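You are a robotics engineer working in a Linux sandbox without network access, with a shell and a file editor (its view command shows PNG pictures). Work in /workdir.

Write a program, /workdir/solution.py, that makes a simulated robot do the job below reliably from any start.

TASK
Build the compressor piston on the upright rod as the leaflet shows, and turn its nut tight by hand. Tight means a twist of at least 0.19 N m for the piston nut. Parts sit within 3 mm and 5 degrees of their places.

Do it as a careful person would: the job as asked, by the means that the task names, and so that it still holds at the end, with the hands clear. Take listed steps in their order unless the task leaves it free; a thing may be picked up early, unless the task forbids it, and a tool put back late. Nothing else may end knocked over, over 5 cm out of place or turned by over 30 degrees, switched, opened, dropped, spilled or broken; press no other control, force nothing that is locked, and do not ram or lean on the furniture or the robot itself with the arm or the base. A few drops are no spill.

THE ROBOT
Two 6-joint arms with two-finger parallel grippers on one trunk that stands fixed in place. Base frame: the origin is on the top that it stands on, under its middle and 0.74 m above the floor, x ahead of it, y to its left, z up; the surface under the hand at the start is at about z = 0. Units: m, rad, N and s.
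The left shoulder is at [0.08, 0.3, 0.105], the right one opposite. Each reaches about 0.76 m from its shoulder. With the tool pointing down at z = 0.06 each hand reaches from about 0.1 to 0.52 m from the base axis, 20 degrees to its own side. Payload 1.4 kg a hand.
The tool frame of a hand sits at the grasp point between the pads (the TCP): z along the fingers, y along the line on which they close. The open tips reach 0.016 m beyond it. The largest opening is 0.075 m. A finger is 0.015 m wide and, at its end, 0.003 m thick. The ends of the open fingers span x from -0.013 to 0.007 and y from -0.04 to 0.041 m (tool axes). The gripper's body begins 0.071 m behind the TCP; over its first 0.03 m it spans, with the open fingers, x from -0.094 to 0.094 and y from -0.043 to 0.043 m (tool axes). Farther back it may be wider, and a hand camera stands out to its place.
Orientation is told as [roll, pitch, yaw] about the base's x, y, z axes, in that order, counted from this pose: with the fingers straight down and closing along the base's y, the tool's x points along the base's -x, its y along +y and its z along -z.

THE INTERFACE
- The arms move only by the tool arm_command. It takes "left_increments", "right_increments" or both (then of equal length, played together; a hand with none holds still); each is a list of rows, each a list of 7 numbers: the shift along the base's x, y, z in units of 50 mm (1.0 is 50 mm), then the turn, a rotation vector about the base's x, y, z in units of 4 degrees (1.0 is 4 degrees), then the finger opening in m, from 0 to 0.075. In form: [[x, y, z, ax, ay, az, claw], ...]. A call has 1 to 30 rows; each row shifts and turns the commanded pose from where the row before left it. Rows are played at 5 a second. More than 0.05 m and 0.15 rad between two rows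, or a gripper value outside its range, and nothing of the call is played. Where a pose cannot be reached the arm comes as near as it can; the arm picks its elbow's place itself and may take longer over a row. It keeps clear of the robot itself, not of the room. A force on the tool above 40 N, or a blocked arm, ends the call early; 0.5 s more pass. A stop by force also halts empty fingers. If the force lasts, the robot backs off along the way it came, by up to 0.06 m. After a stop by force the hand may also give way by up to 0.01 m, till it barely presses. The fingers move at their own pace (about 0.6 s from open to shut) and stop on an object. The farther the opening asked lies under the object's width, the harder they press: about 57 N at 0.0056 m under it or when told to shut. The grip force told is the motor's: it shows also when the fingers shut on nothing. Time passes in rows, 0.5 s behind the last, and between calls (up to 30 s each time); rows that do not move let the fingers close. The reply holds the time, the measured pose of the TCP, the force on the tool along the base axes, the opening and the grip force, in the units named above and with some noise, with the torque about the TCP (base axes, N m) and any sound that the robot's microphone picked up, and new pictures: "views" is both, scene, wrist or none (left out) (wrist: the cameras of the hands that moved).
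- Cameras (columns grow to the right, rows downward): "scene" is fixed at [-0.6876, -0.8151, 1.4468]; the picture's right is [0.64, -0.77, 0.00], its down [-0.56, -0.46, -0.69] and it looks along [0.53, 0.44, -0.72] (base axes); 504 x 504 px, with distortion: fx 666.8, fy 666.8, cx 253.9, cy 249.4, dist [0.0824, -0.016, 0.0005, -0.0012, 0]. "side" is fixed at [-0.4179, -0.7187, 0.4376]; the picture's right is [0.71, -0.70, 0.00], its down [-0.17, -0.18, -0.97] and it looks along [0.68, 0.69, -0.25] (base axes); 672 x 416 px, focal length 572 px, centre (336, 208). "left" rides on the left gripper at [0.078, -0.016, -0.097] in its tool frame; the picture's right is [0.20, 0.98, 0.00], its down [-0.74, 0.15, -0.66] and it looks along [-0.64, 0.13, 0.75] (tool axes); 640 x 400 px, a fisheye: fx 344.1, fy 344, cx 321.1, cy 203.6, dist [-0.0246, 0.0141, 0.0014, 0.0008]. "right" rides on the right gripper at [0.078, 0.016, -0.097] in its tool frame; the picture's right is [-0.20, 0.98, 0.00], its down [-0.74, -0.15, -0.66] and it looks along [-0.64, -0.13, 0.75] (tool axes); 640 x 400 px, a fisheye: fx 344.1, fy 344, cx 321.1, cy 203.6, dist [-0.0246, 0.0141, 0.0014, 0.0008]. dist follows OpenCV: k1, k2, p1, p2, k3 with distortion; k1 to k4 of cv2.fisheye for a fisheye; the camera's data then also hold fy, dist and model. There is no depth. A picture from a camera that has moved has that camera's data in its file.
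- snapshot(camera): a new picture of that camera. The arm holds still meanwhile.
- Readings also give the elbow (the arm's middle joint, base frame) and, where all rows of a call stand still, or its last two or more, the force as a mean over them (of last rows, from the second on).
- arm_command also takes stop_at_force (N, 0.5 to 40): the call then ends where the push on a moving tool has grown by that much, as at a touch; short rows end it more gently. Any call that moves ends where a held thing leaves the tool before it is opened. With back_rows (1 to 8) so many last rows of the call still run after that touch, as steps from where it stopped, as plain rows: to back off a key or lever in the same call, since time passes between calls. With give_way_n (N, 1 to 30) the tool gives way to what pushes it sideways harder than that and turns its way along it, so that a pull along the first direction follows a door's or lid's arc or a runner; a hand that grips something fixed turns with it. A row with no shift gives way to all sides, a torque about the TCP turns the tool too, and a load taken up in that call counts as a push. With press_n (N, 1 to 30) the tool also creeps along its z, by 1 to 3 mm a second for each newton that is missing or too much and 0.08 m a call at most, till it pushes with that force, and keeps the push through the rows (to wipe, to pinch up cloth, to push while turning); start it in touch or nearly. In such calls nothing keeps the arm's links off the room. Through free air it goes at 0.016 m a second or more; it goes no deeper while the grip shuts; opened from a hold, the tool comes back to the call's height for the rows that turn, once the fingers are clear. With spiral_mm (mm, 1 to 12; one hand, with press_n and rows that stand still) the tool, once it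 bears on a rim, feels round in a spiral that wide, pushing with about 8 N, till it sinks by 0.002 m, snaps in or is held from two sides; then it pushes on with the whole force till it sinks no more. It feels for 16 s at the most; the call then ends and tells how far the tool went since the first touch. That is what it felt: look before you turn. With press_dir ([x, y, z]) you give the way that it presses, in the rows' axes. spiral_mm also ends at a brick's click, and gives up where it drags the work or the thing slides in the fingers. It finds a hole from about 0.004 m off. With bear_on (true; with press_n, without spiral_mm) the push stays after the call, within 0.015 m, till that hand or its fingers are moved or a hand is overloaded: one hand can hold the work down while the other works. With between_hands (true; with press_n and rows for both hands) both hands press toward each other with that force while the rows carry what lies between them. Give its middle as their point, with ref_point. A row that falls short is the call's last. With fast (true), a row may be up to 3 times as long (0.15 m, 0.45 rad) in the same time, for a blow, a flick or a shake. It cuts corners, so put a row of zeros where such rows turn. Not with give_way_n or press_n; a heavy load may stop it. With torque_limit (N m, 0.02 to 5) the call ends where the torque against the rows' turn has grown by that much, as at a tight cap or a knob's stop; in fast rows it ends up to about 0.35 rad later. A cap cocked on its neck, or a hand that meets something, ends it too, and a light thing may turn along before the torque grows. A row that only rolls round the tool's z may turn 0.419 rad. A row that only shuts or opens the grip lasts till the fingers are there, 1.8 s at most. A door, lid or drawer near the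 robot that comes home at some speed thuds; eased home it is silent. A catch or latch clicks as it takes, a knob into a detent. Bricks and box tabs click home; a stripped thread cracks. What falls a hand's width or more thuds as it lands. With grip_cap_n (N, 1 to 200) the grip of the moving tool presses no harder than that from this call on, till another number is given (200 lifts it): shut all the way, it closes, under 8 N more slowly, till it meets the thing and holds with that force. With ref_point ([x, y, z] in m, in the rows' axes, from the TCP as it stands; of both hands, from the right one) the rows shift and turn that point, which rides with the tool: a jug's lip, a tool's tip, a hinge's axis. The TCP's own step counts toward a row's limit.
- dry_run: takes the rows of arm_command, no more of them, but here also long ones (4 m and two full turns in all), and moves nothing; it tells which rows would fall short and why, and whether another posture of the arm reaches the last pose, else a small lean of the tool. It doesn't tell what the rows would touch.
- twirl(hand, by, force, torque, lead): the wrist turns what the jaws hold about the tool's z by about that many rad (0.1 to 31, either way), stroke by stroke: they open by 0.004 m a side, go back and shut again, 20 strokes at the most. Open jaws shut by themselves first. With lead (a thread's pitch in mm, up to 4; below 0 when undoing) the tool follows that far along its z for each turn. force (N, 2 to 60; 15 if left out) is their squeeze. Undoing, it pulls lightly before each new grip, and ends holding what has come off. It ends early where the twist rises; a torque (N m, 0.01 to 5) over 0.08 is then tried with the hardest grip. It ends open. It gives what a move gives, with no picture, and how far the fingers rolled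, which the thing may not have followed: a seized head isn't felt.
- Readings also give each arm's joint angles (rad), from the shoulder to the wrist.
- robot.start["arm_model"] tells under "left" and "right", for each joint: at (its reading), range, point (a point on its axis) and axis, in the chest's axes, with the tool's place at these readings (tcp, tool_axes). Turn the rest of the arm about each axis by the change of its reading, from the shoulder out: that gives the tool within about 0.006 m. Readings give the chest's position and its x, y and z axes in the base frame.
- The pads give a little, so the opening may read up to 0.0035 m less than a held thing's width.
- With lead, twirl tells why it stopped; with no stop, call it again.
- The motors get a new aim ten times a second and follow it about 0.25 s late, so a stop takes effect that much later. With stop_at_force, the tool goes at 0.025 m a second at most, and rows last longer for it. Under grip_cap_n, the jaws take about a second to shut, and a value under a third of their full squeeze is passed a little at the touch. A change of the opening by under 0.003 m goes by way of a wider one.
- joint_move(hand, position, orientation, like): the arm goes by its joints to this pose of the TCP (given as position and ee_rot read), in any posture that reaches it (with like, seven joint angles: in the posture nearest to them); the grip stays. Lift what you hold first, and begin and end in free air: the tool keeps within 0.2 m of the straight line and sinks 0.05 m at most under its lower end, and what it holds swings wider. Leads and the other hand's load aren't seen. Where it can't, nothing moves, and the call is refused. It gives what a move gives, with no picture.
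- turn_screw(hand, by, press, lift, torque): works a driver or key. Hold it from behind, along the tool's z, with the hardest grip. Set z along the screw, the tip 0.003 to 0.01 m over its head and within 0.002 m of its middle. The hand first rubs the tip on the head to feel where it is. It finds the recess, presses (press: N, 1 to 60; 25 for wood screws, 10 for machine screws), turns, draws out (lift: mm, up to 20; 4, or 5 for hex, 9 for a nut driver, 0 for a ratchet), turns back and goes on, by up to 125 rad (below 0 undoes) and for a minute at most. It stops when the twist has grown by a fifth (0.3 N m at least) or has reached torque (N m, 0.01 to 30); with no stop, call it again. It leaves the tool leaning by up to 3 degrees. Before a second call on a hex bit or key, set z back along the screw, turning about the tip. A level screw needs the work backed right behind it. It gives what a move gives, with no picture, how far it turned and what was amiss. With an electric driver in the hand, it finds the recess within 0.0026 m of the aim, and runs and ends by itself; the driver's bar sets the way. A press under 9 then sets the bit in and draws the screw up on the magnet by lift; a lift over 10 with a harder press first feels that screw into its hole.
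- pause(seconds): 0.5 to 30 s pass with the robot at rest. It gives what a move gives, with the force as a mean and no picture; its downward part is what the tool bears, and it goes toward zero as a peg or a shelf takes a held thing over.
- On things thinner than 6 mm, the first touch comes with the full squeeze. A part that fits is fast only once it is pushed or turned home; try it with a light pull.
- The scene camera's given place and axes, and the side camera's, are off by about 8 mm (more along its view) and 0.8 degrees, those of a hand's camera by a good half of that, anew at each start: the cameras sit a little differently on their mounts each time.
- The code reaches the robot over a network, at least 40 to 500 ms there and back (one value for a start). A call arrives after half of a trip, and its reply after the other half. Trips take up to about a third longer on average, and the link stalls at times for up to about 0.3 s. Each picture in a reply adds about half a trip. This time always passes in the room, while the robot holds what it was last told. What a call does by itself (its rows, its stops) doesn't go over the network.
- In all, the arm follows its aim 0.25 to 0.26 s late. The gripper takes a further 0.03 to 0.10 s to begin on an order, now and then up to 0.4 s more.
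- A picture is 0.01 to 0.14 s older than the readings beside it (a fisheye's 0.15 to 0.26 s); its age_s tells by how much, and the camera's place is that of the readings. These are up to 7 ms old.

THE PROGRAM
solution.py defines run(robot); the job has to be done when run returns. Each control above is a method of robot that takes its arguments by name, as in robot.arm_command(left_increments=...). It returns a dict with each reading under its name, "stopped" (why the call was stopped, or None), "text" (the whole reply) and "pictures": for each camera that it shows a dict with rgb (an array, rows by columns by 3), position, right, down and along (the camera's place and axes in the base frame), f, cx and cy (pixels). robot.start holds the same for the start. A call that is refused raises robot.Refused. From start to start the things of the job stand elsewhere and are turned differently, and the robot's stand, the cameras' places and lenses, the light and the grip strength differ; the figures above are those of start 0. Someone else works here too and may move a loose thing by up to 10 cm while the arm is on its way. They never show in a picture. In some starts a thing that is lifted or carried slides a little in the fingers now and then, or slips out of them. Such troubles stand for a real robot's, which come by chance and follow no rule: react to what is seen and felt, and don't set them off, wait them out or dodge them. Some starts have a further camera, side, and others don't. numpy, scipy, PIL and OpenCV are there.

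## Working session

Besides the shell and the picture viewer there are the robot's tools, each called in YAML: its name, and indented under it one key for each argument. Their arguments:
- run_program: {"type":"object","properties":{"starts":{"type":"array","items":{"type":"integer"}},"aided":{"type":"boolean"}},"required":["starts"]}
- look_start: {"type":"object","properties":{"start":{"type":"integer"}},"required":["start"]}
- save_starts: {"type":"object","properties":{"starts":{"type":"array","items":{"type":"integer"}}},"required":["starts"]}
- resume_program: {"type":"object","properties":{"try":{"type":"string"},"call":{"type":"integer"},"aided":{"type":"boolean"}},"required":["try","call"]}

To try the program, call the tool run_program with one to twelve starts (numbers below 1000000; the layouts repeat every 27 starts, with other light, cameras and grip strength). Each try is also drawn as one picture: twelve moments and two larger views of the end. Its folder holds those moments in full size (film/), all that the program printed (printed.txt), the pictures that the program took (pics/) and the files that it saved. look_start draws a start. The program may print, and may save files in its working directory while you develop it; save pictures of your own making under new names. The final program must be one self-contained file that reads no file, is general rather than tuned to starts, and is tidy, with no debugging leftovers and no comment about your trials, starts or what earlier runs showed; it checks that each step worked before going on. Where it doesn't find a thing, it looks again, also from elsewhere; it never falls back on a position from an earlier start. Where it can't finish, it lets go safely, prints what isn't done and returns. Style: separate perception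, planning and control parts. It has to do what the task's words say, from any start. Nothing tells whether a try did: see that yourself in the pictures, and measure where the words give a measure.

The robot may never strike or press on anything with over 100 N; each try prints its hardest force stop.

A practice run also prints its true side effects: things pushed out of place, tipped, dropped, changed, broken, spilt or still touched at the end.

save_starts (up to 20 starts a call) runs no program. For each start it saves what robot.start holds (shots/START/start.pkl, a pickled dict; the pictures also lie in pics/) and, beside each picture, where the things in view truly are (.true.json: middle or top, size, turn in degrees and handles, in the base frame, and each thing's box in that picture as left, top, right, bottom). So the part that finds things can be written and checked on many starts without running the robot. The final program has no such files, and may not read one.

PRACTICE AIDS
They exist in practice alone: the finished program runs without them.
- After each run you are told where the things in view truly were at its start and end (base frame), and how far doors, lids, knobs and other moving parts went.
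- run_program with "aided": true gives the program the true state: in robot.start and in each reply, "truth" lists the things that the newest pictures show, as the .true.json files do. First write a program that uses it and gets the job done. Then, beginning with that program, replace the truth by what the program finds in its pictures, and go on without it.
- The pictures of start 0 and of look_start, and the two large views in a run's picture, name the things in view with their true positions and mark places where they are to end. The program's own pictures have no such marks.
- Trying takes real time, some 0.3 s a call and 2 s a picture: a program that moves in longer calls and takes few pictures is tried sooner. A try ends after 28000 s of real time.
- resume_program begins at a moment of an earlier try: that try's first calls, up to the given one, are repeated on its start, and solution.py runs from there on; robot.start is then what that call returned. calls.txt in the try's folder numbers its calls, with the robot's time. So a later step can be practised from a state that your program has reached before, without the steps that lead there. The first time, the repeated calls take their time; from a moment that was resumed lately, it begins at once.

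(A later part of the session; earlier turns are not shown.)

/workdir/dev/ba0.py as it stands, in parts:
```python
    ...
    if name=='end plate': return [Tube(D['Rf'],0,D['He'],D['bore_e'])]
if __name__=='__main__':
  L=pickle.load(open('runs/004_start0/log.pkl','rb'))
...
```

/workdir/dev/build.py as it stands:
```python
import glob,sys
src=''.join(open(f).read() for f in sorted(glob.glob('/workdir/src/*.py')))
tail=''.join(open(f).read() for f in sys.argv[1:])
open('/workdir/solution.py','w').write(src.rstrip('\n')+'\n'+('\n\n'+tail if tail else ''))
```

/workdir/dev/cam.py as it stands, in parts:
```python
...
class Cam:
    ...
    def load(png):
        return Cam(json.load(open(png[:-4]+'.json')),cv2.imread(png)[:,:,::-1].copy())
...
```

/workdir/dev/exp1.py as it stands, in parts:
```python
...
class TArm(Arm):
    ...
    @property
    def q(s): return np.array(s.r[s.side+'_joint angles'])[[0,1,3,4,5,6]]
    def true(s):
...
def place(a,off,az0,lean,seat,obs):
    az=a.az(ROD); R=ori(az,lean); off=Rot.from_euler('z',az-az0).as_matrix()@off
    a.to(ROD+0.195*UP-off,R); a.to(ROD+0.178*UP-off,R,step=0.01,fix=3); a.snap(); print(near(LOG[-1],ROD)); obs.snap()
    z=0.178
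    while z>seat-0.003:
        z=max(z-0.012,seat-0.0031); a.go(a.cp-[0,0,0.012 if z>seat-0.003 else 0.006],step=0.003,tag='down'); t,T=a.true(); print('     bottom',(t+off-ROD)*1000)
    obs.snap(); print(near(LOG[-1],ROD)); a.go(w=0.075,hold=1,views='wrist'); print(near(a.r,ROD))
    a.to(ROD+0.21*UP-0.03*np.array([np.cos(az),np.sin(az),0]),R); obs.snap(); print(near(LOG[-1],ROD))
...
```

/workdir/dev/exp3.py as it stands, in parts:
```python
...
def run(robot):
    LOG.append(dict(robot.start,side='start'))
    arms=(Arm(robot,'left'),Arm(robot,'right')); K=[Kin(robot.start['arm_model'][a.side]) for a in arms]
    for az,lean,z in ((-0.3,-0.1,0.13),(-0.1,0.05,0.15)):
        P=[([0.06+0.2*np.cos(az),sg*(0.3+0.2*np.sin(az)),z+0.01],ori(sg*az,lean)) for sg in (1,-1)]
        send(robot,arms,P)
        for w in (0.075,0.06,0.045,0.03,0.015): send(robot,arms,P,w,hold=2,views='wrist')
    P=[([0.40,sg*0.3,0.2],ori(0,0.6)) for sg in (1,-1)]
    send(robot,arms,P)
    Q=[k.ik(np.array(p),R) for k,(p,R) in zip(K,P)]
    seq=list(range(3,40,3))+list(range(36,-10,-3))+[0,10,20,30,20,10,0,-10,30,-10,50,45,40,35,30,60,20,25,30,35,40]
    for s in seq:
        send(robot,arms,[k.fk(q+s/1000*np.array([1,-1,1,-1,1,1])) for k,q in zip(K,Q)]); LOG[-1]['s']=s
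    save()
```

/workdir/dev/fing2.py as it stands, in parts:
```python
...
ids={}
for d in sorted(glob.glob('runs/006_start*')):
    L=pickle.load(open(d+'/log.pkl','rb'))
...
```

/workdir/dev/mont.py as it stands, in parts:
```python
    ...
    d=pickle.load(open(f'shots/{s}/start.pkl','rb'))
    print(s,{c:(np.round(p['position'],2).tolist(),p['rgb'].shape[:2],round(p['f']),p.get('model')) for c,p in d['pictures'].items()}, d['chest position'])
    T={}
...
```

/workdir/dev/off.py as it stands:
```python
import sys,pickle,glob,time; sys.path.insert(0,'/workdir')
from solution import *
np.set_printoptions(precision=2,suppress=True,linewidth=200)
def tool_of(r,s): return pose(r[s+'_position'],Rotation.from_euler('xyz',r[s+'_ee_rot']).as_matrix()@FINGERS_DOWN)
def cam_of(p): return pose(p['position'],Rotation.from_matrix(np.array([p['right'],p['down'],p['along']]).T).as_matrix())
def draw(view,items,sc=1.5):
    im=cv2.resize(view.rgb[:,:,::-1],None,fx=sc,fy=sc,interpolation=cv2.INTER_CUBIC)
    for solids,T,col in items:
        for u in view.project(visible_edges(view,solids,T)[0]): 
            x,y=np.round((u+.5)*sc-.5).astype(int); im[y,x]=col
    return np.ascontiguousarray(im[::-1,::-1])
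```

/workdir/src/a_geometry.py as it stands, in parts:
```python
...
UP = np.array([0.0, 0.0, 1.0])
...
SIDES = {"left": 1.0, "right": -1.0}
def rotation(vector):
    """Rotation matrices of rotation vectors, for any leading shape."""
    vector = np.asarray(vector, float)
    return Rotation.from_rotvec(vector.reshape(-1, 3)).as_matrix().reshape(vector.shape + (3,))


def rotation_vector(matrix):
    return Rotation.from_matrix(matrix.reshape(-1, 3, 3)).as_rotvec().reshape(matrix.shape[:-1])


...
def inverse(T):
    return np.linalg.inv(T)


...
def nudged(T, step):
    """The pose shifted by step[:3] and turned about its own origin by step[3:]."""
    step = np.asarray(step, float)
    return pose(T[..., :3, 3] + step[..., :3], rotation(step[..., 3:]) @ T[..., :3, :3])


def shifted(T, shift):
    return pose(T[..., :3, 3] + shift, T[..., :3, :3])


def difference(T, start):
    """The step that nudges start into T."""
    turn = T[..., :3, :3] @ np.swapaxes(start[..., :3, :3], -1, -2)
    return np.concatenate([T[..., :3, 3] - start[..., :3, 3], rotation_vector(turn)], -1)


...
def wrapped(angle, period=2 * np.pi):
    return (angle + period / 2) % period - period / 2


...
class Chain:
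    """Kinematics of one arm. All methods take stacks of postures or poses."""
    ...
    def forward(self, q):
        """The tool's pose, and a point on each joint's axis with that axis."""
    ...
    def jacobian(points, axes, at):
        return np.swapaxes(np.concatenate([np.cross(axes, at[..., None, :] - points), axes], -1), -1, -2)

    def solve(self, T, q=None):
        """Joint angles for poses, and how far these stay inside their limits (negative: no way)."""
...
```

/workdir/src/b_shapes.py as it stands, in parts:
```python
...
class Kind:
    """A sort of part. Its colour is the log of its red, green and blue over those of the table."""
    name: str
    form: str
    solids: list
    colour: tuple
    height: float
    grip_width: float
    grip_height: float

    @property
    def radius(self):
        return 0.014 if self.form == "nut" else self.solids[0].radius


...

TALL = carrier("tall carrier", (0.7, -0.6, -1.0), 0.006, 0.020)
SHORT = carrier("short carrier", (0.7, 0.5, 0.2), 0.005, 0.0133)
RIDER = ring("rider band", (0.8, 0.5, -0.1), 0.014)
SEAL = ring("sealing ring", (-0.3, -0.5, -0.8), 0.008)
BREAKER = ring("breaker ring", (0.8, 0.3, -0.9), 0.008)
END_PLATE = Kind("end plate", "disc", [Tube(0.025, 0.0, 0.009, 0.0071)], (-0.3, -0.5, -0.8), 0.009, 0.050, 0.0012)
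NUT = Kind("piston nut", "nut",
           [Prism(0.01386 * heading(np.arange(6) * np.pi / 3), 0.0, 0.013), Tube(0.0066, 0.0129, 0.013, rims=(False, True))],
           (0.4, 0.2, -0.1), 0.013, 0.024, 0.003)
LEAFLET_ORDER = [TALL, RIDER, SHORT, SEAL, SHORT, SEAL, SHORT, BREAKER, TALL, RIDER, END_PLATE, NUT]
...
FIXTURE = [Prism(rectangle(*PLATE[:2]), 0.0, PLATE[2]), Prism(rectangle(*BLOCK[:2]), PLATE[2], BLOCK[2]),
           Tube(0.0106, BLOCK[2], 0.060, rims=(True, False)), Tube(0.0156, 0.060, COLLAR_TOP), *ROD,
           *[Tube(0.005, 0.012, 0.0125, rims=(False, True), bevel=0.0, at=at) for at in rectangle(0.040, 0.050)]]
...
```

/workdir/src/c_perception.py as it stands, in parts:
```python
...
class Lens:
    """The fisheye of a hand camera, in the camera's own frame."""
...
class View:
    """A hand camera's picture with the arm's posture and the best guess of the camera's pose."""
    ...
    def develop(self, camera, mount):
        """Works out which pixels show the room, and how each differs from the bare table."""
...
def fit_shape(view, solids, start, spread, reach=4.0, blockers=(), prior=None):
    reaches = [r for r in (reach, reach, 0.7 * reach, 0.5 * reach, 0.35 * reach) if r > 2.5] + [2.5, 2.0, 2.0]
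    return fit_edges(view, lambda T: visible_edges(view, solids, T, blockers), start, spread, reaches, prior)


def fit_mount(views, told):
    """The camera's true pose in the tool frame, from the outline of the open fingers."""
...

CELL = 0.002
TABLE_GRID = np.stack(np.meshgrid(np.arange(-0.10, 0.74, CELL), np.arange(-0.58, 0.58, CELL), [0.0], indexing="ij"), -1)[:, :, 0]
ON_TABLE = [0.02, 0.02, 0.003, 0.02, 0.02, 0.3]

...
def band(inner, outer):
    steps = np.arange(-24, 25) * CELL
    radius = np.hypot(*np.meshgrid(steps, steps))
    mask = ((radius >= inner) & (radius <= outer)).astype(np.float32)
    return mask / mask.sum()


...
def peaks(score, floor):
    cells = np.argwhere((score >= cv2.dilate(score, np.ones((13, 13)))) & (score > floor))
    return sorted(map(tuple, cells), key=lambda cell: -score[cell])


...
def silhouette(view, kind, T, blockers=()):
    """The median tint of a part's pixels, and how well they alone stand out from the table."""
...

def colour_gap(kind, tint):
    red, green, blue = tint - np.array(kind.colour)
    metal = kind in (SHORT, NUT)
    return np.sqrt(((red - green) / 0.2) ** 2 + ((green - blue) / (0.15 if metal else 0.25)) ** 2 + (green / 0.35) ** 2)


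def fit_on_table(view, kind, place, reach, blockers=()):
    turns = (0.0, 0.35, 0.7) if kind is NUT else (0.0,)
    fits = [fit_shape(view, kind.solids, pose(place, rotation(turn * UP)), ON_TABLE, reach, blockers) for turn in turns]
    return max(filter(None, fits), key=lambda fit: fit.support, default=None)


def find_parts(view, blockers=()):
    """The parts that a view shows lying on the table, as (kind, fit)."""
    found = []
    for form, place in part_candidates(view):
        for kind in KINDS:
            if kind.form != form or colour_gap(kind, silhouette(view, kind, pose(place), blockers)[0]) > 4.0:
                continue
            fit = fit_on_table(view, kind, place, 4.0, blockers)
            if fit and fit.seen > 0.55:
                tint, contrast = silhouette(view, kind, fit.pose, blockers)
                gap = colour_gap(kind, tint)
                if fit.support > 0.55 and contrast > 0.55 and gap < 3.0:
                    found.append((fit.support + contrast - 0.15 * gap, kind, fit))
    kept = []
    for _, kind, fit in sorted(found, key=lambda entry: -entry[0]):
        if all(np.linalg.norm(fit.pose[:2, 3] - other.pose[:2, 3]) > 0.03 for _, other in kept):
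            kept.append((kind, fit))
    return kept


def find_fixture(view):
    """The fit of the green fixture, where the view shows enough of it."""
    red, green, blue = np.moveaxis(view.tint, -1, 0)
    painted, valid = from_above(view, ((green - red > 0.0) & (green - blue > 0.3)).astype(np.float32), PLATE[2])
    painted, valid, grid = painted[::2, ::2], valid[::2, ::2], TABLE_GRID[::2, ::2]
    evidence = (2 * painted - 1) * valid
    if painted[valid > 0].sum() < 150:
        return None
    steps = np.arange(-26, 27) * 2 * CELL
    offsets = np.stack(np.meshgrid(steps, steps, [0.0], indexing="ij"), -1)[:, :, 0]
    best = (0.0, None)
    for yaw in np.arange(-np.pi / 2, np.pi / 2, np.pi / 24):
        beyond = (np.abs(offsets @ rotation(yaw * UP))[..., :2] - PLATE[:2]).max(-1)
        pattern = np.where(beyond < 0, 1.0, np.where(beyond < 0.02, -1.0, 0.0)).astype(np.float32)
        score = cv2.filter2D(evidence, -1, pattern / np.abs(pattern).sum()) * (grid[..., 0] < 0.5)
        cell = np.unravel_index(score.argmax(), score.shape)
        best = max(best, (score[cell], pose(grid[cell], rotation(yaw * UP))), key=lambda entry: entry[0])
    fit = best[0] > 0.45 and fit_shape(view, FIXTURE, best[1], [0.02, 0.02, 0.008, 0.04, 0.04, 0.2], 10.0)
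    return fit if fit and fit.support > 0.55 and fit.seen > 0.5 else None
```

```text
CNT runs/006_start3 [7 5 6 4 6 4 7 5 6 6 3 7] 9 [ 0.34 -0.01  0.08  0.9   0.82] [0.03 0.03 1.6  0.36 0.45] 41
runs/006_start4 left [ 2.14 -4.8  -3.94  6.29 -1.71 -5.37] 0.97
BAD sealing_ring start4 left 3 0.013 0.91 1.00 0.91 0.27 -0.04 -0.72 ('breaker ring', array([ 0.47, -0.05,  0.  ]))
BAD piston_nut start4 left 3 0.019 0.71 0.56 0.86 0.30 0.14 -0.08 ('short carrier', array([ 0.34, -0.11,  0.  ]))
BAD rider_band start4 left 4 0.016 0.73 1.00 0.85 -0.15 -0.28 -0.44 ('sealing ring', array([0.22, 0.17, 0.  ]))
BAD sealing_ring start4 left 5 0.054 0.71 0.94 0.68 -0.47 -0.55 -0.66 ('sealing ring', array([ 0.18, -0.14, -0.  ]))
BAD rider_band start4 left 5 0.072 0.63 1.00 0.84 0.19 -0.07 -0.53 ('rider band', array([0.52, 0.01, 0.  ]))
BAD rider_band start4 left 6 0.065 0.65 1.00 0.89 0.12 -0.14 -0.55 ('rider band', array([0.53, 0.04, 0.  ]))
BAD short_carrier start4 left 6 0.062 0.57 1.00 0.77 0.13 -0.03 -0.17 ('short carrier', array([ 0.37, -0.18, -0.  ]))
BAD short_carrier start4 left 7 0.095 0.55 0.85 0.67 0.01 0.02 -0.27 ('breaker ring', array([ 0.38,  0.  , -0.  ]))
runs/006_start4 right [-0.34  2.99  9.19 -4.74  2.59  4.94] 0.98
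BAD piston_nut start4 right 2 0.022 0.59 0.64 0.84 0.77 0.62 0.37 ('short carrier', array([ 0.32, -0.15, -0.  ]))
BAD end_plate start4 right 3 0.027 0.71 1.00 0.90 0.17 -0.05 -0.46 ('rider band', array([0.45, 0.07, 0.  ]))
BAD end_plate start4 right 3 0.017 0.80 0.57 0.76 -0.06 -0.14 -0.43 ('breaker ring', array([ 0.45, -0.03, -0.  ]))
BAD piston_nut start4 right 3 0.018 0.60 0.88 0.76 0.65 0.47 0.21 ('short carrier', array([ 0.16, -0.02,  0.  ]))
BAD end_plate start4 right 4 0.019 0.58 1.00 0.96 0.15 -0.08 -0.52 ('rider band', array([0.47, 0.09, 0.  ]))
BAD short_carrier start4 right 4 0.132 0.55 1.00 0.60 0.45 0.27 -0.05 ('breaker ring', array([ 0.59, -0.07,  0.  ]))
BAD sealing_ring start4 right 5 0.030 0.98 1.00 0.94 0.24 -0.12 -0.79 ('breaker ring', array([ 0.47, -0.01,  0.  ]))
CNT runs/006_start4 [6 5 6 5 9 4 5 5 4 6 4 8] 3 [0.34 0.05 0.   0.91 0.96] [0.01 0.03 0.07 0.02 0.09] 41
runs/006_start5 left [-7.48  0.91  5.66  5.65 -2.71  0.37] 0.94
BAD piston_nut start5 left 0 0.035 0.56 0.59 0.79 0.31 0.06 -0.36 ('rider band', array([ 0.47,  0.02, -0.  ]))
BAD piston_nut start5 left 1 0.029 0.61 0.59 0.84 0.60 0.43 0.16 ('short carrier', array([ 0.43,  0.14, -0.  ]))
BAD piston_nut start5 left 4 0.114 0.74 0.58 0.85 -0.09 -0.27 -0.52 ('rider band', array([ 0.08, -0.2 ,  0.  ]))
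BAD end_plate start5 left 4 0.018 0.65 0.60 0.59 -0.04 -0.16 -0.36 ('rider band', array([ 0.49, -0.03,  0.  ]))
BAD piston_nut start5 left 6 0.031 0.76 0.72 0.93 0.68 0.52 0.29 ('short carrier', array([ 0.4 , -0.16,  0.  ]))
BAD piston_nut start5 left 7 0.214 0.60 1.00 0.56 0.65 0.48 0.18 ('short carrier', array([ 0.62,  0.21, -0.  ]))
runs/006_start5 right [-2.26 -1.06  4.47 -8.48  4.19  2.69] 0.98
BAD end_plate start5 right 4 0.018 0.65 0.92 0.96 0.12 -0.12 -0.51 ('rider band', array([0.48, 0.01, 0.  ]))
BAD end_plate start5 right 5 0.023 0.61 1.00 0.83 0.29 0.04 -0.37 ('rider band', array([0.47, 0.01, 0.01]))
CNT runs/006_start5 [5 5 8 5 9 3 5 4 6 4 5 7] 5 [ 0.34 -0.    0.03  0.9   0.86] [0.03 0.03 1.53 0.33 0.33] 41
runs/006_start8 left [-1.2   0.87  5.3   1.7   1.26 -0.22] 0.98
BAD short_carrier start8 left 4 0.129 0.55 0.58 0.63 0.61 0.39 0.02 ('tall carrier', array([ 0.57,  0.02, -0.  ]))
BAD end_plate start8 left 6 0.018 0.64 1.00 0.58 -0.10 -0.18 -0.36 ('rider band', array([ 0.34, -0.2 , -0.  ]))
BAD piston_nut start8 left 7 0.076 0.57 0.63 0.67 0.13 0.26 -0.14 ('tall carrier', array([0.37, 0.01, 0.  ]))
runs/006_start8 right [ -0.51  -1.75  -1.71 -10.43   0.83  -0.73] 0.96
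BAD piston_nut start8 right 3 0.016 0.66 0.55 0.64 0.28 0.04 -0.38 ('rider band', array([0.26, 0.05, 0.  ]))
BAD end_plate start8 right 4 0.015 0.62 0.65 0.66 -0.09 -0.22 -0.31 ('rider band', array([ 0.34, -0.2 , -0.  ]))
BAD end_plate start8 right 5 0.027 0.58 1.00 0.65 0.47 -0.10 -0.36 ('tall carrier', array([ 0.45,  0.03, -0.  ]))
BAD end_plate start8 right 6 0.044 0.56 1.00 0.70 0.47 -0.16 -0.48 ('tall carrier', array([ 0.47,  0.04, -0.  ]))
BAD end_plate start8 right 7 0.030 0.55 1.00 0.65 -0.24 -0.90 -1.13 ('tall carrier', array([0.49, 0.14, 0.  ]))
CNT runs/006_start8 [6 5 6 3 7 7 9 2 7 4 4 5] 5 [ 0.34 -0.04 -0.01  0.9   0.89] [0.02 0.02 0.05 0.03 0.27] 40
real	8m36.400s
user	8m36.255s
sys	0m1.357s
```

```bash
cd /workdir; cat > dev/st.py <<'E'
import numpy as np,collections
np.set_printoptions(precision=2,suppress=True,linewidth=200)
D=collections.defaultdict(list)
for l in open('dev/o.txt'):
    w=l.split()
    if w[0]=='OBS': D[w[1]].append([float(x) for x in w[5:12]])
for k,v in D.items():
    v=np.array(v); q=lambda a:np.percentile(a,[1,10,50,90,99]); print(k,len(v),'sup',q(v[:,1])[:3],'con',q(v[:,3])[:3]); v=v[v[:,1]>.75]; print('    r-g',q(v[:,4]-v[:,5]),'g-b',q(v[:,5]-v[:,6]),'g',q(v[:,5]))
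E
python dev/st.py; cat > dev/t4.py <<'E'
from off import *
import cProfile,pstats
L=pickle.load(open('runs/006_start3/log.pkl','rb')); s='left'
lens=Lens(L[0]['pictures'][s]); told=inverse(tool_of(L[0],s))@cam_of(L[0]['pictures'][s])
V=[View(s,lens,r['pictures'][s]['rgb'],None,r[s+'_width']) for r in L]
def go():
    mount,sup=fit_mount(V,told)
    for v,r in list(zip(V,L))[3:6]:
        v.develop(tool_of(r,s)@mount,mount); f=find_fixture(v); find_parts(v)
cProfile.run('go()','dev/prof'); pstats.Stats('dev/prof').sort_stats('cumtime').print_stats(16)
E
python dev/t4.py | tail -20 | cut -c1-130
```

```text
breaker_ring 56 sup [0.81 0.84 0.93] con [0.86 0.94 1.  ]
    r-g [0.22 0.31 0.35 0.38 0.39] g-b [0.67 0.72 0.8  0.88 0.9 ] g [-0.05  0.03  0.17  0.38  0.56]
tall_carrier 137 sup [0.62 0.77 0.88] con [0.78 0.91 1.  ]
    r-g [0.74 0.82 0.89 0.95 0.97] g-b [0.2  0.26 0.3  0.33 0.36] g [-0.96 -0.76 -0.62 -0.37 -0.23]
sealing_ring 92 sup [0.6  0.68 0.89] con [0.6  0.73 0.95]
    r-g [0.05 0.09 0.14 0.17 0.17] g-b [0.09 0.12 0.21 0.23 0.24] g [-0.86 -0.68 -0.37 -0.18 -0.15]
end_plate 61 sup [0.56 0.82 0.93] con [0.69 0.84 0.98]
    r-g [0.15 0.16 0.18 0.2  0.2 ] g-b [0.21 0.22 0.23 0.25 0.26] g [-0.5  -0.47 -0.29 -0.04  0.03]
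short_carrier 236 sup [0.62 0.76 0.86] con [0.73 0.87 0.97]
    r-g [0.13 0.15 0.17 0.19 0.2 ] g-b [0.19 0.23 0.25 0.27 0.28] g [0.12 0.24 0.38 0.55 0.75]
rider_band 127 sup [0.59 0.82 0.95] con [0.71 0.91 0.99]
    r-g [0.18 0.21 0.25 0.27 0.28] g-b [0.32 0.41 0.44 0.48 0.5 ] g [-0.12 -0.04  0.12  0.61  0.8 ]
piston_nut 75 sup [0.68 0.73 0.88] con [0.74 0.82 0.93]
    r-g [0.1  0.12 0.15 0.17 0.18] g-b [0.1  0.14 0.2  0.24 0.25] g [-0.37 -0.26 -0.08  0.23  0.42]

   ncalls  tottime  percall  cumtime  percall filename:lineno(function)
        1    0.000    0.000   10.517   10.517 {built-in method builtins.exec}
        1    0.000    0.000   10.517   10.517 <string>:1(<module>)
        1    0.000    0.000   10.517   10.517 /workdir/dev/t4.py:6(go)
        3    0.003    0.001    8.028    2.676 /workdir/solution.py:551(find_parts)
      195    0.321    0.002    5.672    0.029 /workdir/solution.py:405(fit_edges)
      188    0.002    0.000    5.319    0.028 /workdir/solution.py:446(fit_shape)
      119    0.002    0.000    5.066    0.043 /workdir/solution.py:545(fit_on_table)
      114    3.679    0.032    3.679    0.032 {filter2D}
       81    0.005    0.000    2.413    0.030 /workdir/solution.py:506(part_candidates)
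     1134    0.003    0.000    2.284    0.002 /workdir/solution.py:448(<lambda>)
     1134    0.107    0.000    2.280    0.002 /workdir/solution.py:431(visible_edges)
       21    0.014    0.001    2.264    0.108 /workdir/solution.py:495(covering)
        3    0.050    0.017    1.905    0.635 /workdir/solution.py:571(find_fixture)
     1410    0.011    0.000    0.991    0.001 /workdir/solution.py:221(hidden_by)
     4788    0.067    0.000    0.899    0.000 /workdir/solution.py:58(difference)
     4788    0.246    0.000    0.814    0.000 /workdir/solution.py:28(rotation_vector)
```

```bash
cd /workdir; python - <<'E'
import re
s=open('src/b_shapes.py').read()
s=s.replace('"""A sort of part. Its colour is the log of its red, green and blue over those of the table."""','"""A sort of part. Its colour is told against the table\'s, as log(red / green, green / blue, green)."""')
s=s.replace("(0.7, -0.6, -1.0)","(0.89, 0.30, -0.60)").replace("(0.7, 0.5, 0.2)","(0.17, 0.25, 0.42)").replace("(0.8, 0.5, -0.1)","(0.25, 0.44, 0.30)").replace('"sealing ring", (-0.3, -0.5, -0.8)','"sealing ring", (0.14, 0.20, -0.45)').replace("(0.8, 0.3, -0.9)","(0.35, 0.78, 0.15)").replace("(-0.3, -0.5, -0.8)","(0.18, 0.23, -0.30)").replace("(0.4, 0.2, -0.1)","(0.15, 0.19, 0.0)")
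open('src/b_shapes.py','w').write(s)
s=open('src/c_perception.py').read()
a=s.index("def colour_gap"); b=s.index("def fit_on_table")
s=s[:a]+'''def colour_gap(kind, tint):
    colour = np.array(kind.colour)
    spread = np.r_[0.035 + 0.1 * colour[:2], 0.25]
    return np.linalg.norm((np.r_[-np.diff(tint), tint[1]] - colour) / spread)


'''+s[b:]
s=s.replace("CELL = 0.002","CELL = 0.003").replace("ON_TABLE = [0.02, 0.02, 0.003, 0.02, 0.02, 0.3]","ON_TABLE = [0.02, 0.02, 0.008, 0.04, 0.04, 0.3]").replace("np.arange(-24, 25) * CELL","np.arange(-15, 16) * CELL").replace("np.ones((13, 13))","np.ones((9, 9))")
s=s.replace("if fit and fit.seen > 0.55:","if fit and fit.seen > 0.7:").replace("fit.support > 0.55 and contrast > 0.55 and gap < 3.0","fit.support > 0.72 and contrast > 0.7 and gap < 3.0")
s=s.replace("    painted, valid, grid = painted[::2, ::2], valid[::2, ::2], TABLE_GRID[::2, ::2]\n","    painted, valid, grid = painted[::2, ::2], valid[::2, ::2], TABLE_GRID[::2, ::2]\n").replace("painted[valid > 0].sum() < 150","painted[valid > 0].sum() < 100").replace("np.arange(-26, 27) * 2 * CELL","np.arange(-18, 19) * 2 * CELL")
s=s.replace("fit.support > 0.55 and fit.seen > 0.5 else","fit.support > 0.72 and fit.seen > 0.5 else")
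open('src/c_perception.py','w').write(s)
E
cat > src/d_estimation.py <<'E'
# =============================================================================================
# Estimation
# =============================================================================================

@dataclass(eq=False)
class Thing:
    """Something that stands on the table: a part, or the fixture (kind None)."""
    kind: Kind
    place: np.ndarray
    yaw: float = 0.0
    present: bool = True

    @property
    def pose(self):
        return pose(self.place, rotation(self.yaw * UP))


@dataclass(eq=False)
class Sighting:
    """A fit of a thing (or of a part stacked lift above it), kept in the camera's own frame."""
    view: View
    thing: Thing
    seen_as: np.ndarray
    rows: np.ndarray
    rest: np.ndarray
    lift: float
    round: bool
    weight: float = 1.0

    @classmethod
    def of(cls, view, thing, fit, lift=0.0):
        rows, rest = fit.rows @ np.kron(np.eye(2), view.camera[:3, :3]), fit.rest
        is_round = thing.kind is not None or lift > 0
        if thing.kind is NUT:
            spin = fit.rows[:, 3:] @ fit.pose[:3, 2]
            apart = np.eye(6) - np.outer(spin, spin) / (spin @ spin + 1e-9)
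            rows, rest = apart @ rows, apart @ rest
        return cls(view, thing, inverse(view.camera) @ fit.pose, rows, rest, lift, is_round)

    def misfit(self):
        """The weighed error of the present estimate, and how it changes with a step of the thing."""
        seen, expected = self.view.camera @ self.seen_as, shifted(self.thing.pose, self.lift * UP)
        turn = np.cross(seen[:3, 2], UP) if self.round else wrapped(rotation_vector(expected[:3, :3] @ seen[:3, :3].T), np.pi)
        rows = self.rows @ np.kron(np.eye(2), self.view.camera[:3, :3].T)
        return rows @ np.r_[expected[:3, 3] - seen[:3, 3], turn] - self.rest, rows * [1, 1, 1, 1, 1, not self.round]


class ArmEstimate:
    """What is known of one arm's errors: its camera's mount, and true minus read joint angles.

    The joint errors are a smooth random function of the posture, pinned down at each view.
    """
    MOUNT_SPREAD = np.array([0.0005] * 3 + [0.002] * 3)
    OFFSET, BEND, BEND_RANGE, LOCAL, LOCAL_RANGE, PLAY = 0.03, 0.003, 1.2, 0.001, 0.25, 0.001

    def __init__(self, chain, mount):
        self.chain, self.fitted_mount, self.mount = chain, mount, mount
        self.views, self.errors, self.weights = [], np.zeros((0, 6)), np.zeros((0, 6))

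    def likeness(self, q):
        known = np.reshape([view.joints for view in self.views], (-1, 6))
        squares = ((q[..., None, :] - known) ** 2).sum(-1)
        return (self.OFFSET ** 2 + self.BEND ** 2 * np.exp(-0.5 * squares / self.BEND_RANGE ** 2)
                + self.LOCAL ** 2 * np.exp(-0.5 * squares / self.LOCAL_RANGE ** 2))

    def precision(self):
        known = np.reshape([view.joints for view in self.views], (-1, 6))
        return np.linalg.inv(self.likeness(known) + self.PLAY ** 2 * np.eye(len(known)))

    def error(self, q):
        return self.likeness(q) @ self.weights

    def true_tool(self, q):
        return self.chain.forward(q + self.error(q))[0]

    def reading_for(self, true_joints):
        return true_joints - self.error(true_joints - self.error(true_joints))

    def add(self, view):
        view.camera = self.true_tool(view.joints) @ self.mount
        self.errors = np.vstack([self.errors, self.error(view.joints)])
        self.views.append(view)
        self.weights = self.precision() @ self.errors

    def place_cameras(self):
        """Sets each view's camera pose; gives the tools' poses and the joints' axes for the adjustment."""
        self.weights = self.precision() @ self.errors
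        tools, points, axes = self.chain.forward(np.reshape([view.joints for view in self.views], (-1, 6)) + self.errors)
        for view, tool in zip(self.views, tools):
            view.camera = tool @ self.mount
        return tools, points, axes


class World:
    """The things and the arms' errors, adjusted together to agree with all sightings."""

    def __init__(self, arms):
        self.arms, self.sightings = arms, []
        self.fixture, self.parts, self.stack = None, [], []

    def adjust(self, rounds=2):
        things = list(dict.fromkeys(sighting.thing for sighting in self.sightings))
        sizes = [(thing, 3) for thing in things]
        for arm in self.arms.values():
            sizes += [(arm, 6)] + [(view, 6) for view in arm.views]
        ends = np.cumsum([size for _, size in sizes])
        slots = {key: np.arange(end - size, end) for (key, size), end in zip(sizes, ends)}
        for remaining in range(rounds, 0, -1):
            H, g = np.eye(ends[-1]), np.zeros(ends[-1])
            linkage = {}
            for arm in self.arms.values():
                linkage.update(zip(arm.views, zip(*arm.place_cameras())))
                own = slots[arm][-1] + 1 + np.arange(arm.errors.size)
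                H[np.ix_(own, own)] += np.kron(arm.precision(), np.eye(6))
                g[own] -= arm.weights.ravel()
                H[slots[arm], slots[arm]] += arm.MOUNT_SPREAD ** -2
                g[slots[arm]] -= difference(arm.mount, arm.fitted_mount) / arm.MOUNT_SPREAD ** 2
            for sighting in self.sightings:
                view, thing = sighting.view, sighting.thing
                (tool, points, axes), centre = linkage[view], thing.place + sighting.lift * UP
                error, rows = sighting.misfit()
                by_mount = np.kron(np.eye(2), tool[:3, :3])
                by_mount[:3, 3:] = np.cross(tool[:3, :3].T, centre - view.camera[:3, 3]).T
                J = np.hstack([rows[:, [0, 1, 5]], -rows @ by_mount, -rows @ Chain.jacobian(points, axes, centre)])
                used = np.r_[slots[thing], slots[self.arms[view.side]], slots[view]]
                sighting.weight = 1.0 / (1.0 + error @ error / (30.0 * 6 ** (remaining - 1)))
                H[np.ix_(used, used)] += sighting.weight * J.T @ J
                g[used] -= sighting.weight * J.T @ error
            step = np.linalg.solve(H, g)
            for thing in things:
                thing.place = thing.place + np.r_[step[slots[thing][:2]], 0.0]
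                thing.yaw += step[slots[thing][2]]
            for arm in self.arms.values():
                arm.mount = nudged(arm.mount, step[slots[arm]])
                arm.errors += np.reshape([step[slots[view]] for view in arm.views], (-1, 6))
        for arm in self.arms.values():
            arm.place_cameras()

    def loose_parts(self, kind=None):
        return [part for part in self.parts if part.present and kind in (None, part.kind)]

    def blockers(self, view, thing=None, besides=None):
        """The known shapes that may stand between a camera and a thing."""
        shapes = [(part.kind.solids, part.pose) for part in self.loose_parts() if part is not thing]
        if thing is not None:
            sight = (thing.place - view.camera[:3, 3])[:2]
            shapes = [(solids, T) for solids, T in shapes if (T[:2, 3] - thing.place[:2]) @ sight < 0
                      and np.linalg.norm(T[:3, 3] - thing.place) < 0.15]
        if self.fixture:
            shapes += [(FIXTURE[:6], self.fixture.pose)] * (thing is not self.fixture or besides is not None)
            shapes += [(kind.solids, shifted(self.fixture.pose, lift * UP))
                       for i, (kind, lift) in enumerate(self.stack) if i != besides]
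        return shapes

    def sight_known(self, view, reach=4.0, extra_blockers=()):
        """Fits each known thing where the view should show it. Gives the things that were found."""
        found = []
        for thing in [self.fixture] * bool(self.fixture) + self.loose_parts():
            offset = inverse(view.camera)[:3] @ np.r_[thing.place + 0.05 * UP * (thing is self.fixture), 1.0]
            if np.linalg.norm(offset) > 0.45 or offset[2] < 0.4 * np.linalg.norm(offset):
                continue
            blockers = self.blockers(view, thing) + list(extra_blockers)
            fit = fit_shape(view, thing.kind.solids if thing.kind else FIXTURE, thing.pose,
                            [0.004] * 3 + [0.01, 0.01, 0.1 if thing.kind else 0.01], reach, blockers)
            if not fit or fit.support < 0.7 or fit.seen < (0.6 if thing.kind else 0.2):
                continue
            if thing.kind:
                tint, contrast = silhouette(view, thing.kind, fit.pose, blockers)
                if contrast < 0.5 or colour_gap(thing.kind, tint) > 4.0:
                    continue
                thing.yaw = np.arctan2(fit.pose[1, 0], fit.pose[0, 0])
            self.sightings.append(Sighting.of(view, thing, fit))
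            found.append(thing)
        return found

    def discover(self, views):
        """Finds the fixture and the parts in views, calibrating the arms on the way."""
        fresh = []
        for view in views:
            fit = None if self.fixture and self.stack else find_fixture(view)
            if fit:
                self.fixture = self.fixture or Thing(None, fit.pose[:3, 3] * [1, 1, 0], np.arctan2(fit.pose[1, 0], fit.pose[0, 0]))
                self.sightings.append(Sighting.of(view, self.fixture, fit))
            for kind, fit in find_parts(view):
                thing = Thing(kind, fit.pose[:3, 3] * [1, 1, 0], np.arctan2(fit.pose[1, 0], fit.pose[0, 0]))
                fresh.append(Sighting.of(view, thing, fit))
        self.sightings += fresh
        self.adjust(5)
        for sighting in sorted(fresh, key=lambda s: np.linalg.norm(s.seen_as[:3, 3])):
            thing = sighting.thing
            same = [part for part in self.loose_parts(thing.kind) if np.linalg.norm(part.place - thing.place) < 0.035]
            if same:
                sighting.thing = same[0]
            else:
                self.parts.append(thing)
        self.adjust(4)
        self.sightings = [sighting for sighting in self.sightings if sighting.view not in views]
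        for view in views:
            self.sight_known(view)
        self.adjust(3)


E
cat > dev/t3.py <<'E'
from off import *
def load(d):
    L=pickle.load(open(d+'/log.pkl','rb')); arms={}; views=[]
    for s in SIDES:
        lens=Lens(L[0]['pictures'][s]); told=inverse(tool_of(L[0],s))@cam_of(L[0]['pictures'][s]); ch=Chain(L[0]['arm_model'][s],pose(L[0]['chest position']))
        V=[View(s,lens,r['pictures'][s]['rgb'],ch.solve(tool_of(r,s),np.array(r[s+'_joint angles'])[ch.used])[0],r[s+'_width']) for r in L]
        mount,sup=fit_mount(V,told); arms[s]=ArmEstimate(ch,mount)
        for v in V: arms[s].add(v); v.develop(v.camera,mount)
        views+=V
    return L,World(arms),views
def report(d,L,w):
    truth={tuple(t['centre']):t for r in L for t in r['truth'] if t['name']!='leaflet'}
    TP=np.array([k[:2] for k in truth]); TN=[t['name'] for t in truth.values()]; E=[];bad=[];cnt=np.zeros(len(TP),int)
    for p in w.parts:
        e=np.linalg.norm(TP-p.place[:2],axis=1); j=e.argmin(); n=sum(s.thing is p for s in w.sightings)
        if e[j]<0.02 and TN[j]==p.kind.name: E.append(p.place[:2]-TP[j]); cnt[j]+=n
        else: bad.append((p.kind.name,p.place[:2],n))
    E=np.array(E)*1000; chi=np.array([(s.misfit()[0]**2).sum() for s in w.sightings])
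    print(d[9:],cnt,'mean',E.mean(0),'sd',E.std(0),'fix',w.fixture.place[:2]*1000,sum(s.thing is w.fixture for s in w.sightings),'chi',np.percentile(chi,[50,90]),bad)
if __name__=='__main__':
  for d in sorted(glob.glob('runs/006_start*'))[int(sys.argv[1])::2]:
    t0=time.time(); L,w,views=load(d); w.discover(views); report(d,L,w)
    for v in views: v.tint=v.tint.astype(np.float16); v.tones=None; v.foreign=None; v.tint=None; v.clear=None; v.lens=None; v.rgb=None
    pickle.dump(w,open('dev/w_%s.pkl'%d[9:],'wb'))
E
python dev/build.py; export OMP_NUM_THREADS=1; time (python dev/t3.py 0 > dev/o0.txt 2>&1 & python dev/t3.py 1 > dev/o1.txt 2>&1; wait); cat dev/o0.txt dev/o1.txt
```

```text
start0 [4 3 7 6 5 5 6 6 6 4 3 2] mean [6.47 1.31] sd [1.33 0.75] fix [291.8  -48.58] 7 chi [ 3.21 10.97] []
start10 [4 4 3 3 6 4 4 3 3 4 5 4] mean [-1.16 -0.81] sd [2.92 1.86] fix [333.21  -1.08] 10 chi [2.31 6.75] []
start12 [5 6 3 1 5 4 6 4 6 1 6 4] mean [-5.42 -3.64] sd [2.01 1.75] fix [280.33  46.95] 8 chi [2.03 7.88] [('end plate', array([0.39, 0.02]), 2)]
start17 [4 7 4 3 2 2 3 7 4 5 3 3] mean [-4.36 -4.23] sd [2.65 1.58] fix [330.46 -54.22] 9 chi [ 2.48 10.05] []
start3 [7 2 6 4 5 3 4 0 3 6 3 5] mean [3.91 4.97] sd [1.53 0.97] fix [339.96   4.77] 10 chi [2.41 7.62] [('end plate', array([0.46, 0.03]), 1)]
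start5 [5 5 6 6 3 3 4 4 6 2 3 7] mean [-2.8   2.48] sd [1.32 1.09] fix [331.56   2.36] 10 chi [2.97 9.16] [('piston nut', array([ 0.38, -0.13]), 0)]
start1 [6 2 6 4 3 3 6 0 3 7 0 8] mean [-1.23  2.53] sd [0.7  0.96] fix [284.34 -47.6 ] 8 chi [ 3.25 11.74] [('end plate', array([0.47, 0.14]), 5)]
start11 [5 6 3 2 6 1 7 4 4 6 3 2] mean [ 6.57 -9.97] sd [4.9  3.12] fix [342.71 188.62] 6 chi [1.96 7.25] []
start14 [5 5 0 2 0 0 0 0 5 4 8 0] mean [ 2.7  11.76] sd [6.55 4.04] fix [341.22  64.7 ] 11 chi [2.86 9.83] [('piston nut', array([ 0.49, -0.23]), 7), ('short carrier', array([0.44, 0.42]), 3), ('rider band', array([0.32, 0.34]), 3), ('short carrier', array([0.45, 0.11]), 4), ('short carrier', array([ 0.34, -0.17]), 4), ('sealing ring', array([ 0.49, -0.03]), 2)]
start2 [4 5 6 2 3 3 5 0 6 7 3 6] mean [-2.77  7.41] sd [5.62 3.02] fix [334.15  57.32] 9 chi [3.21 6.72] [('end plate', array([0.51, 0.37]), 2)]
start4 [5 3 6 3 8 6 4 0 4 0 0 8] mean [-10.34   5.29] sd [4.16 3.17] fix [324.05  55.5 ] 9 chi [2.68 9.67] [('rider band', array([0.41, 0.34]), 7), ('end plate', array([0.52, 0.39]), 4), ('end plate', array([ 0.46, -0.03]), 1)]
start8 [4 4 3 3 6 7 8 2 2 4 4 5] mean [-3.23 -5.08] sd [2.19 1.24] fix [331.43 -55.38] 9 chi [2.83 6.62] []
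real	3m2.419s
user	5m47.713s
sys	0m2.021s
```

```bash
cd /workdir; cat > dev/t5.py <<'E'
from off import *
import inspect,textwrap,collections,solution
src=textwrap.dedent(inspect.getsource(World.adjust)).replace("        linkage = {}","        linkage = {}\n        for t in things:\n            if hasattr(t,'true'): H[slots[t][:2],slots[t][:2]]+=1/.0003**2; g[slots[t][:2]]+=(t.true-t.place[:2])/.0003**2")
ns=dict(vars(solution)); exec(src,ns); pinned=ns['adjust']
def truthed(d):
    w=pickle.load(open('dev/w_%s.pkl'%d[9:],'rb')); L=pickle.load(open(d+'/log.pkl','rb'))
    truth={tuple(t['centre']):t for r in L for t in r['truth'] if t['name']!='leaflet'}
    for p in w.parts:
        c=[np.array(k[:2]) for k,t in truth.items() if t['name']==p.kind.name and np.linalg.norm(k[:2]-p.place[:2])<0.04]
        if c: p.true=c[0]
    w.sightings=[s for s in w.sightings if s.thing is w.fixture or hasattr(s.thing,'true')]
    return w
if __name__=='__main__':
  ArmEstimate.MOUNT_SPREAD=np.array([.002]*3+[.006]*3); ArmEstimate.BEND=0.01; ArmEstimate.PLAY=0.002
  B=collections.defaultdict(list); M={'left':[],'right':[]}; ER={'left':[],'right':[]}
  for d in sorted(glob.glob('runs/006_start*')):
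    w=truthed(d); pinned(w,6)
    for s,a in w.arms.items(): M[s].append(difference(a.mount,a.fitted_mount)*1000); ER[s].append((a.errors-a.errors.mean(0))*1000)
    print(d[9:],w.fixture.place[:2]*1000,np.degrees(w.fixture.yaw).round(1),[np.degrees(a.errors.mean(0)) for a in w.arms.values()],np.median([(s.misfit()[0]**2).sum() for s in w.sightings]).round(1))
    for s in w.sightings:
        e,rows=s.misfit(); ray=s.thing.place-s.view.camera[:3,3]; dist=np.linalg.norm(ray); ray/=dist
        if s.thing.kind is not NUT:
            P=np.diag([1e-1]*3+[30,30,1e3]); x=np.linalg.lstsq(np.vstack([rows,P]),np.r_[-e,np.zeros(6)],rcond=None)[0]
            B[s.thing.kind.name if s.thing.kind else 'fix'].append((dist,x[:3]@ray/dist*100))
  for k,v in B.items():
    v=np.array(v); print(k,'depth bias %',[(np.median(v[m,1]).round(2),v[m,1].std().round(2)) for lo,hi in((0,.24),(.24,.32),(.32,.5)) if (m:=(v[:,0]>lo)&(v[:,0]<hi)).any()])
  for s in M: print(s,np.mean(M[s],0),np.std(M[s],0)); print(np.c_[np.mean(ER[s],0),np.std(ER[s],0)])
E
python dev/t5.py | sed 's/np.float64//g; s/array//g'
```

```text
start0 [285.26 -49.64] -0.0 [([-0.05, -1.19,  0.97, -0.78, -0.98, -2.73]), ([ 0.2 , -1.29,  0.37, -0.56,  0.34,  1.74])] 3.8
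start1 [285.18 -49.85] 0.2 [([ 0.61,  0.05, -0.01, -0.08,  1.46, -1.64]), ([-0.73, -1.03,  0.84,  0.3 , -1.28,  1.93])] 2.5
start10 [334.95  -0.15] 0.1 [([-1.29, -0.01,  0.14,  0.97, -1.95,  2.29]), ([ 0.84, -0.08,  0.09, -0.45,  1.26, -4.51])] 2.2
start11 [335.3  199.94] 0.1 [([-0.5 , -1.88,  1.4 , -1.27, -1.64,  2.67]), ([ 0.5 , -0.21,  0.39,  0.15,  1.18, -1.56])] 2.1
start12 [285.33  50.3 ] 0.1 [([-0.01,  0.22, -0.3 ,  0.69,  0.5 ,  0.97]), ([-0.49,  0.9 ,  0.22,  0.75, -0.15, -0.95])] 1.9
start14 [335.24  50.07] 0.1 [([ 0.6 ,  0.09,  0.03,  0.5 ,  1.41, -1.94]), ([ 0.68, -3.85,  2.68, -3.01, -0.29, -0.75])] 3.5
start17 [335.12 -49.89] 0.1 [([ 0.  , -0.66,  0.63, -0.16,  0.67,  2.3 ]), ([-0.57,  0.53,  0.09,  0.75,  0.11,  3.55])] 1.7
start2 [335.05  49.97] -0.0 [([ 0.42,  0.86, -0.15,  0.98,  1.59, -0.25]), ([ 0.95, -2.07,  0.82, -0.95,  2.02,  2.62])] 2.4
start3 [335.56  -0.06] 0.1 [([ 0.79, -0.66,  0.47, -0.35,  0.85, -3.92]), ([-0.43, -1.88,  1.37, -1.09, -1.67, -0.3 ])] 2.2
start4 [334.94  49.91] 0.1 [([-1.49,  2.1 , -1.7 ,  3.11, -2.07, -0.56]), ([-0.56, -0.49,  0.01,  0.88, -0.63,  2.8 ])] 3.1
start5 [334.86  -0.06] -0.0 [([-1.21,  0.01,  0.21,  0.92, -2.01,  1.25]), ([ 0.27, -0.49,  0.38,  0.47,  0.98,  2.13])] 2.3
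start8 [335.14 -50.14] -0.0 [([-0.67, -1.47,  1.2 , -0.28, -0.62,  2.87]), ([ 0.68,  0.96, -0.72,  1.14,  1.86, -0.28])] 2.3
breaker ring depth bias % [((-0.0), (0.02)), ((0.04), (0.15)), ((0.45), (0.3))]
sealing ring depth bias % [((-0.37), (0.0)), ((-0.4), (0.72)), ((0.09), (0.56))]
fix depth bias % [((0.88), (0.0)), ((0.52), (0.0)), ((0.65), (0.3))]
end plate depth bias % [((0.18), (0.0)), ((-0.76), (0.6)), ((-0.15), (0.55))]
short carrier depth bias % [((-0.18), (0.5)), ((-0.62), (0.74)), ((-0.35), (0.42))]
rider band depth bias % [((-0.44), (0.22)), ((-0.5), (0.36)), ((-0.2), (0.27))]
tall carrier depth bias % [((-0.34), (0.34)), ((-0.14), (0.39)), ((0.45), (0.57))]
piston nut depth bias % [((2.0), (1.3)), ((2.53), (0.61)), ((2.73), (0.71))]
left [-0.92 -0.39  0.1  -0.97  3.3   0.49] [0.72 1.13 0.5  1.94 3.86 2.11]
[[ 1.18  2.46 -3.95 -1.61 -2.92  0.21  4.68  2.64  8.83  4.66  1.36  5.04]
 [ 1.22  2.33 -3.49  1.29 -6.12  0.6  11.09  4.22  5.02  3.74  2.48 10.01]
 [ 1.51  1.74 -5.01  0.13 -8.09 -0.13 14.65  6.83  4.36  4.1   2.83 12.94]
 [-2.96 -1.36 -2.89 -2.   -0.15  1.6   3.23  3.76  1.67  3.1   2.43  3.78]
 [-2.57 -2.08  3.73 -1.37  6.31  0.08 11.51  3.67  4.54  4.2   2.67 10.42]
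 [-3.67 -2.48  8.4  -2.06  9.75  0.62 20.47 11.6  10.27  5.79  2.94 19.32]
 [ 3.29 -2.8   5.96  3.13  5.46 -4.3  10.88  4.59  6.26  3.38  3.23  9.35]
 [ 1.86 -0.23  0.08  2.83 -1.48 -1.08  1.66  1.99  2.22  1.29  0.98  1.76]
 [ 0.14  2.43 -2.82 -0.33 -2.77  2.4   8.94  4.1   3.47  2.73  2.41  7.38]]
right [-1.03  1.7  -0.13  1.6   1.45 -1.65] [1.08 1.16 0.77 1.39 3.32 1.99]
[[-3.06  0.59 -0.34 -0.8  -2.23 -2.73  4.71  4.47  7.22  3.06  3.53  4.  ]
 [-5.48 -1.94 -0.54  1.36 -5.09 -3.6   9.98  4.4   5.46  2.51  5.11  8.11]
 [-4.19 -3.51 -2.43 -0.26 -7.28 -4.44 11.99  7.51  4.76  3.51  5.58 10.24]
 [-4.23 -1.88 -1.8  -1.92 -1.23  0.68  3.38  4.52  2.54  2.94  1.48  4.36]
 [ 4.2   0.83  1.2  -1.16  5.48  4.66  9.98  3.85  5.35  2.76  5.35  8.23]
 [ 6.33  5.87  1.14 -2.06  8.28  8.96 19.   11.47 12.21  4.92  7.28 16.42]
 [ 9.44  1.15  2.46  2.38  6.38 -0.54  9.53  4.14  6.39  3.62  2.37  7.25]
 [ 1.18  0.04  1.12  1.6  -0.99 -2.35  1.46  1.83  1.72  2.05  1.09  2.  ]
 [-4.19 -1.15 -0.81  0.86 -3.32 -0.64  8.9   5.14  3.48  3.48  2.01  5.56]]
```

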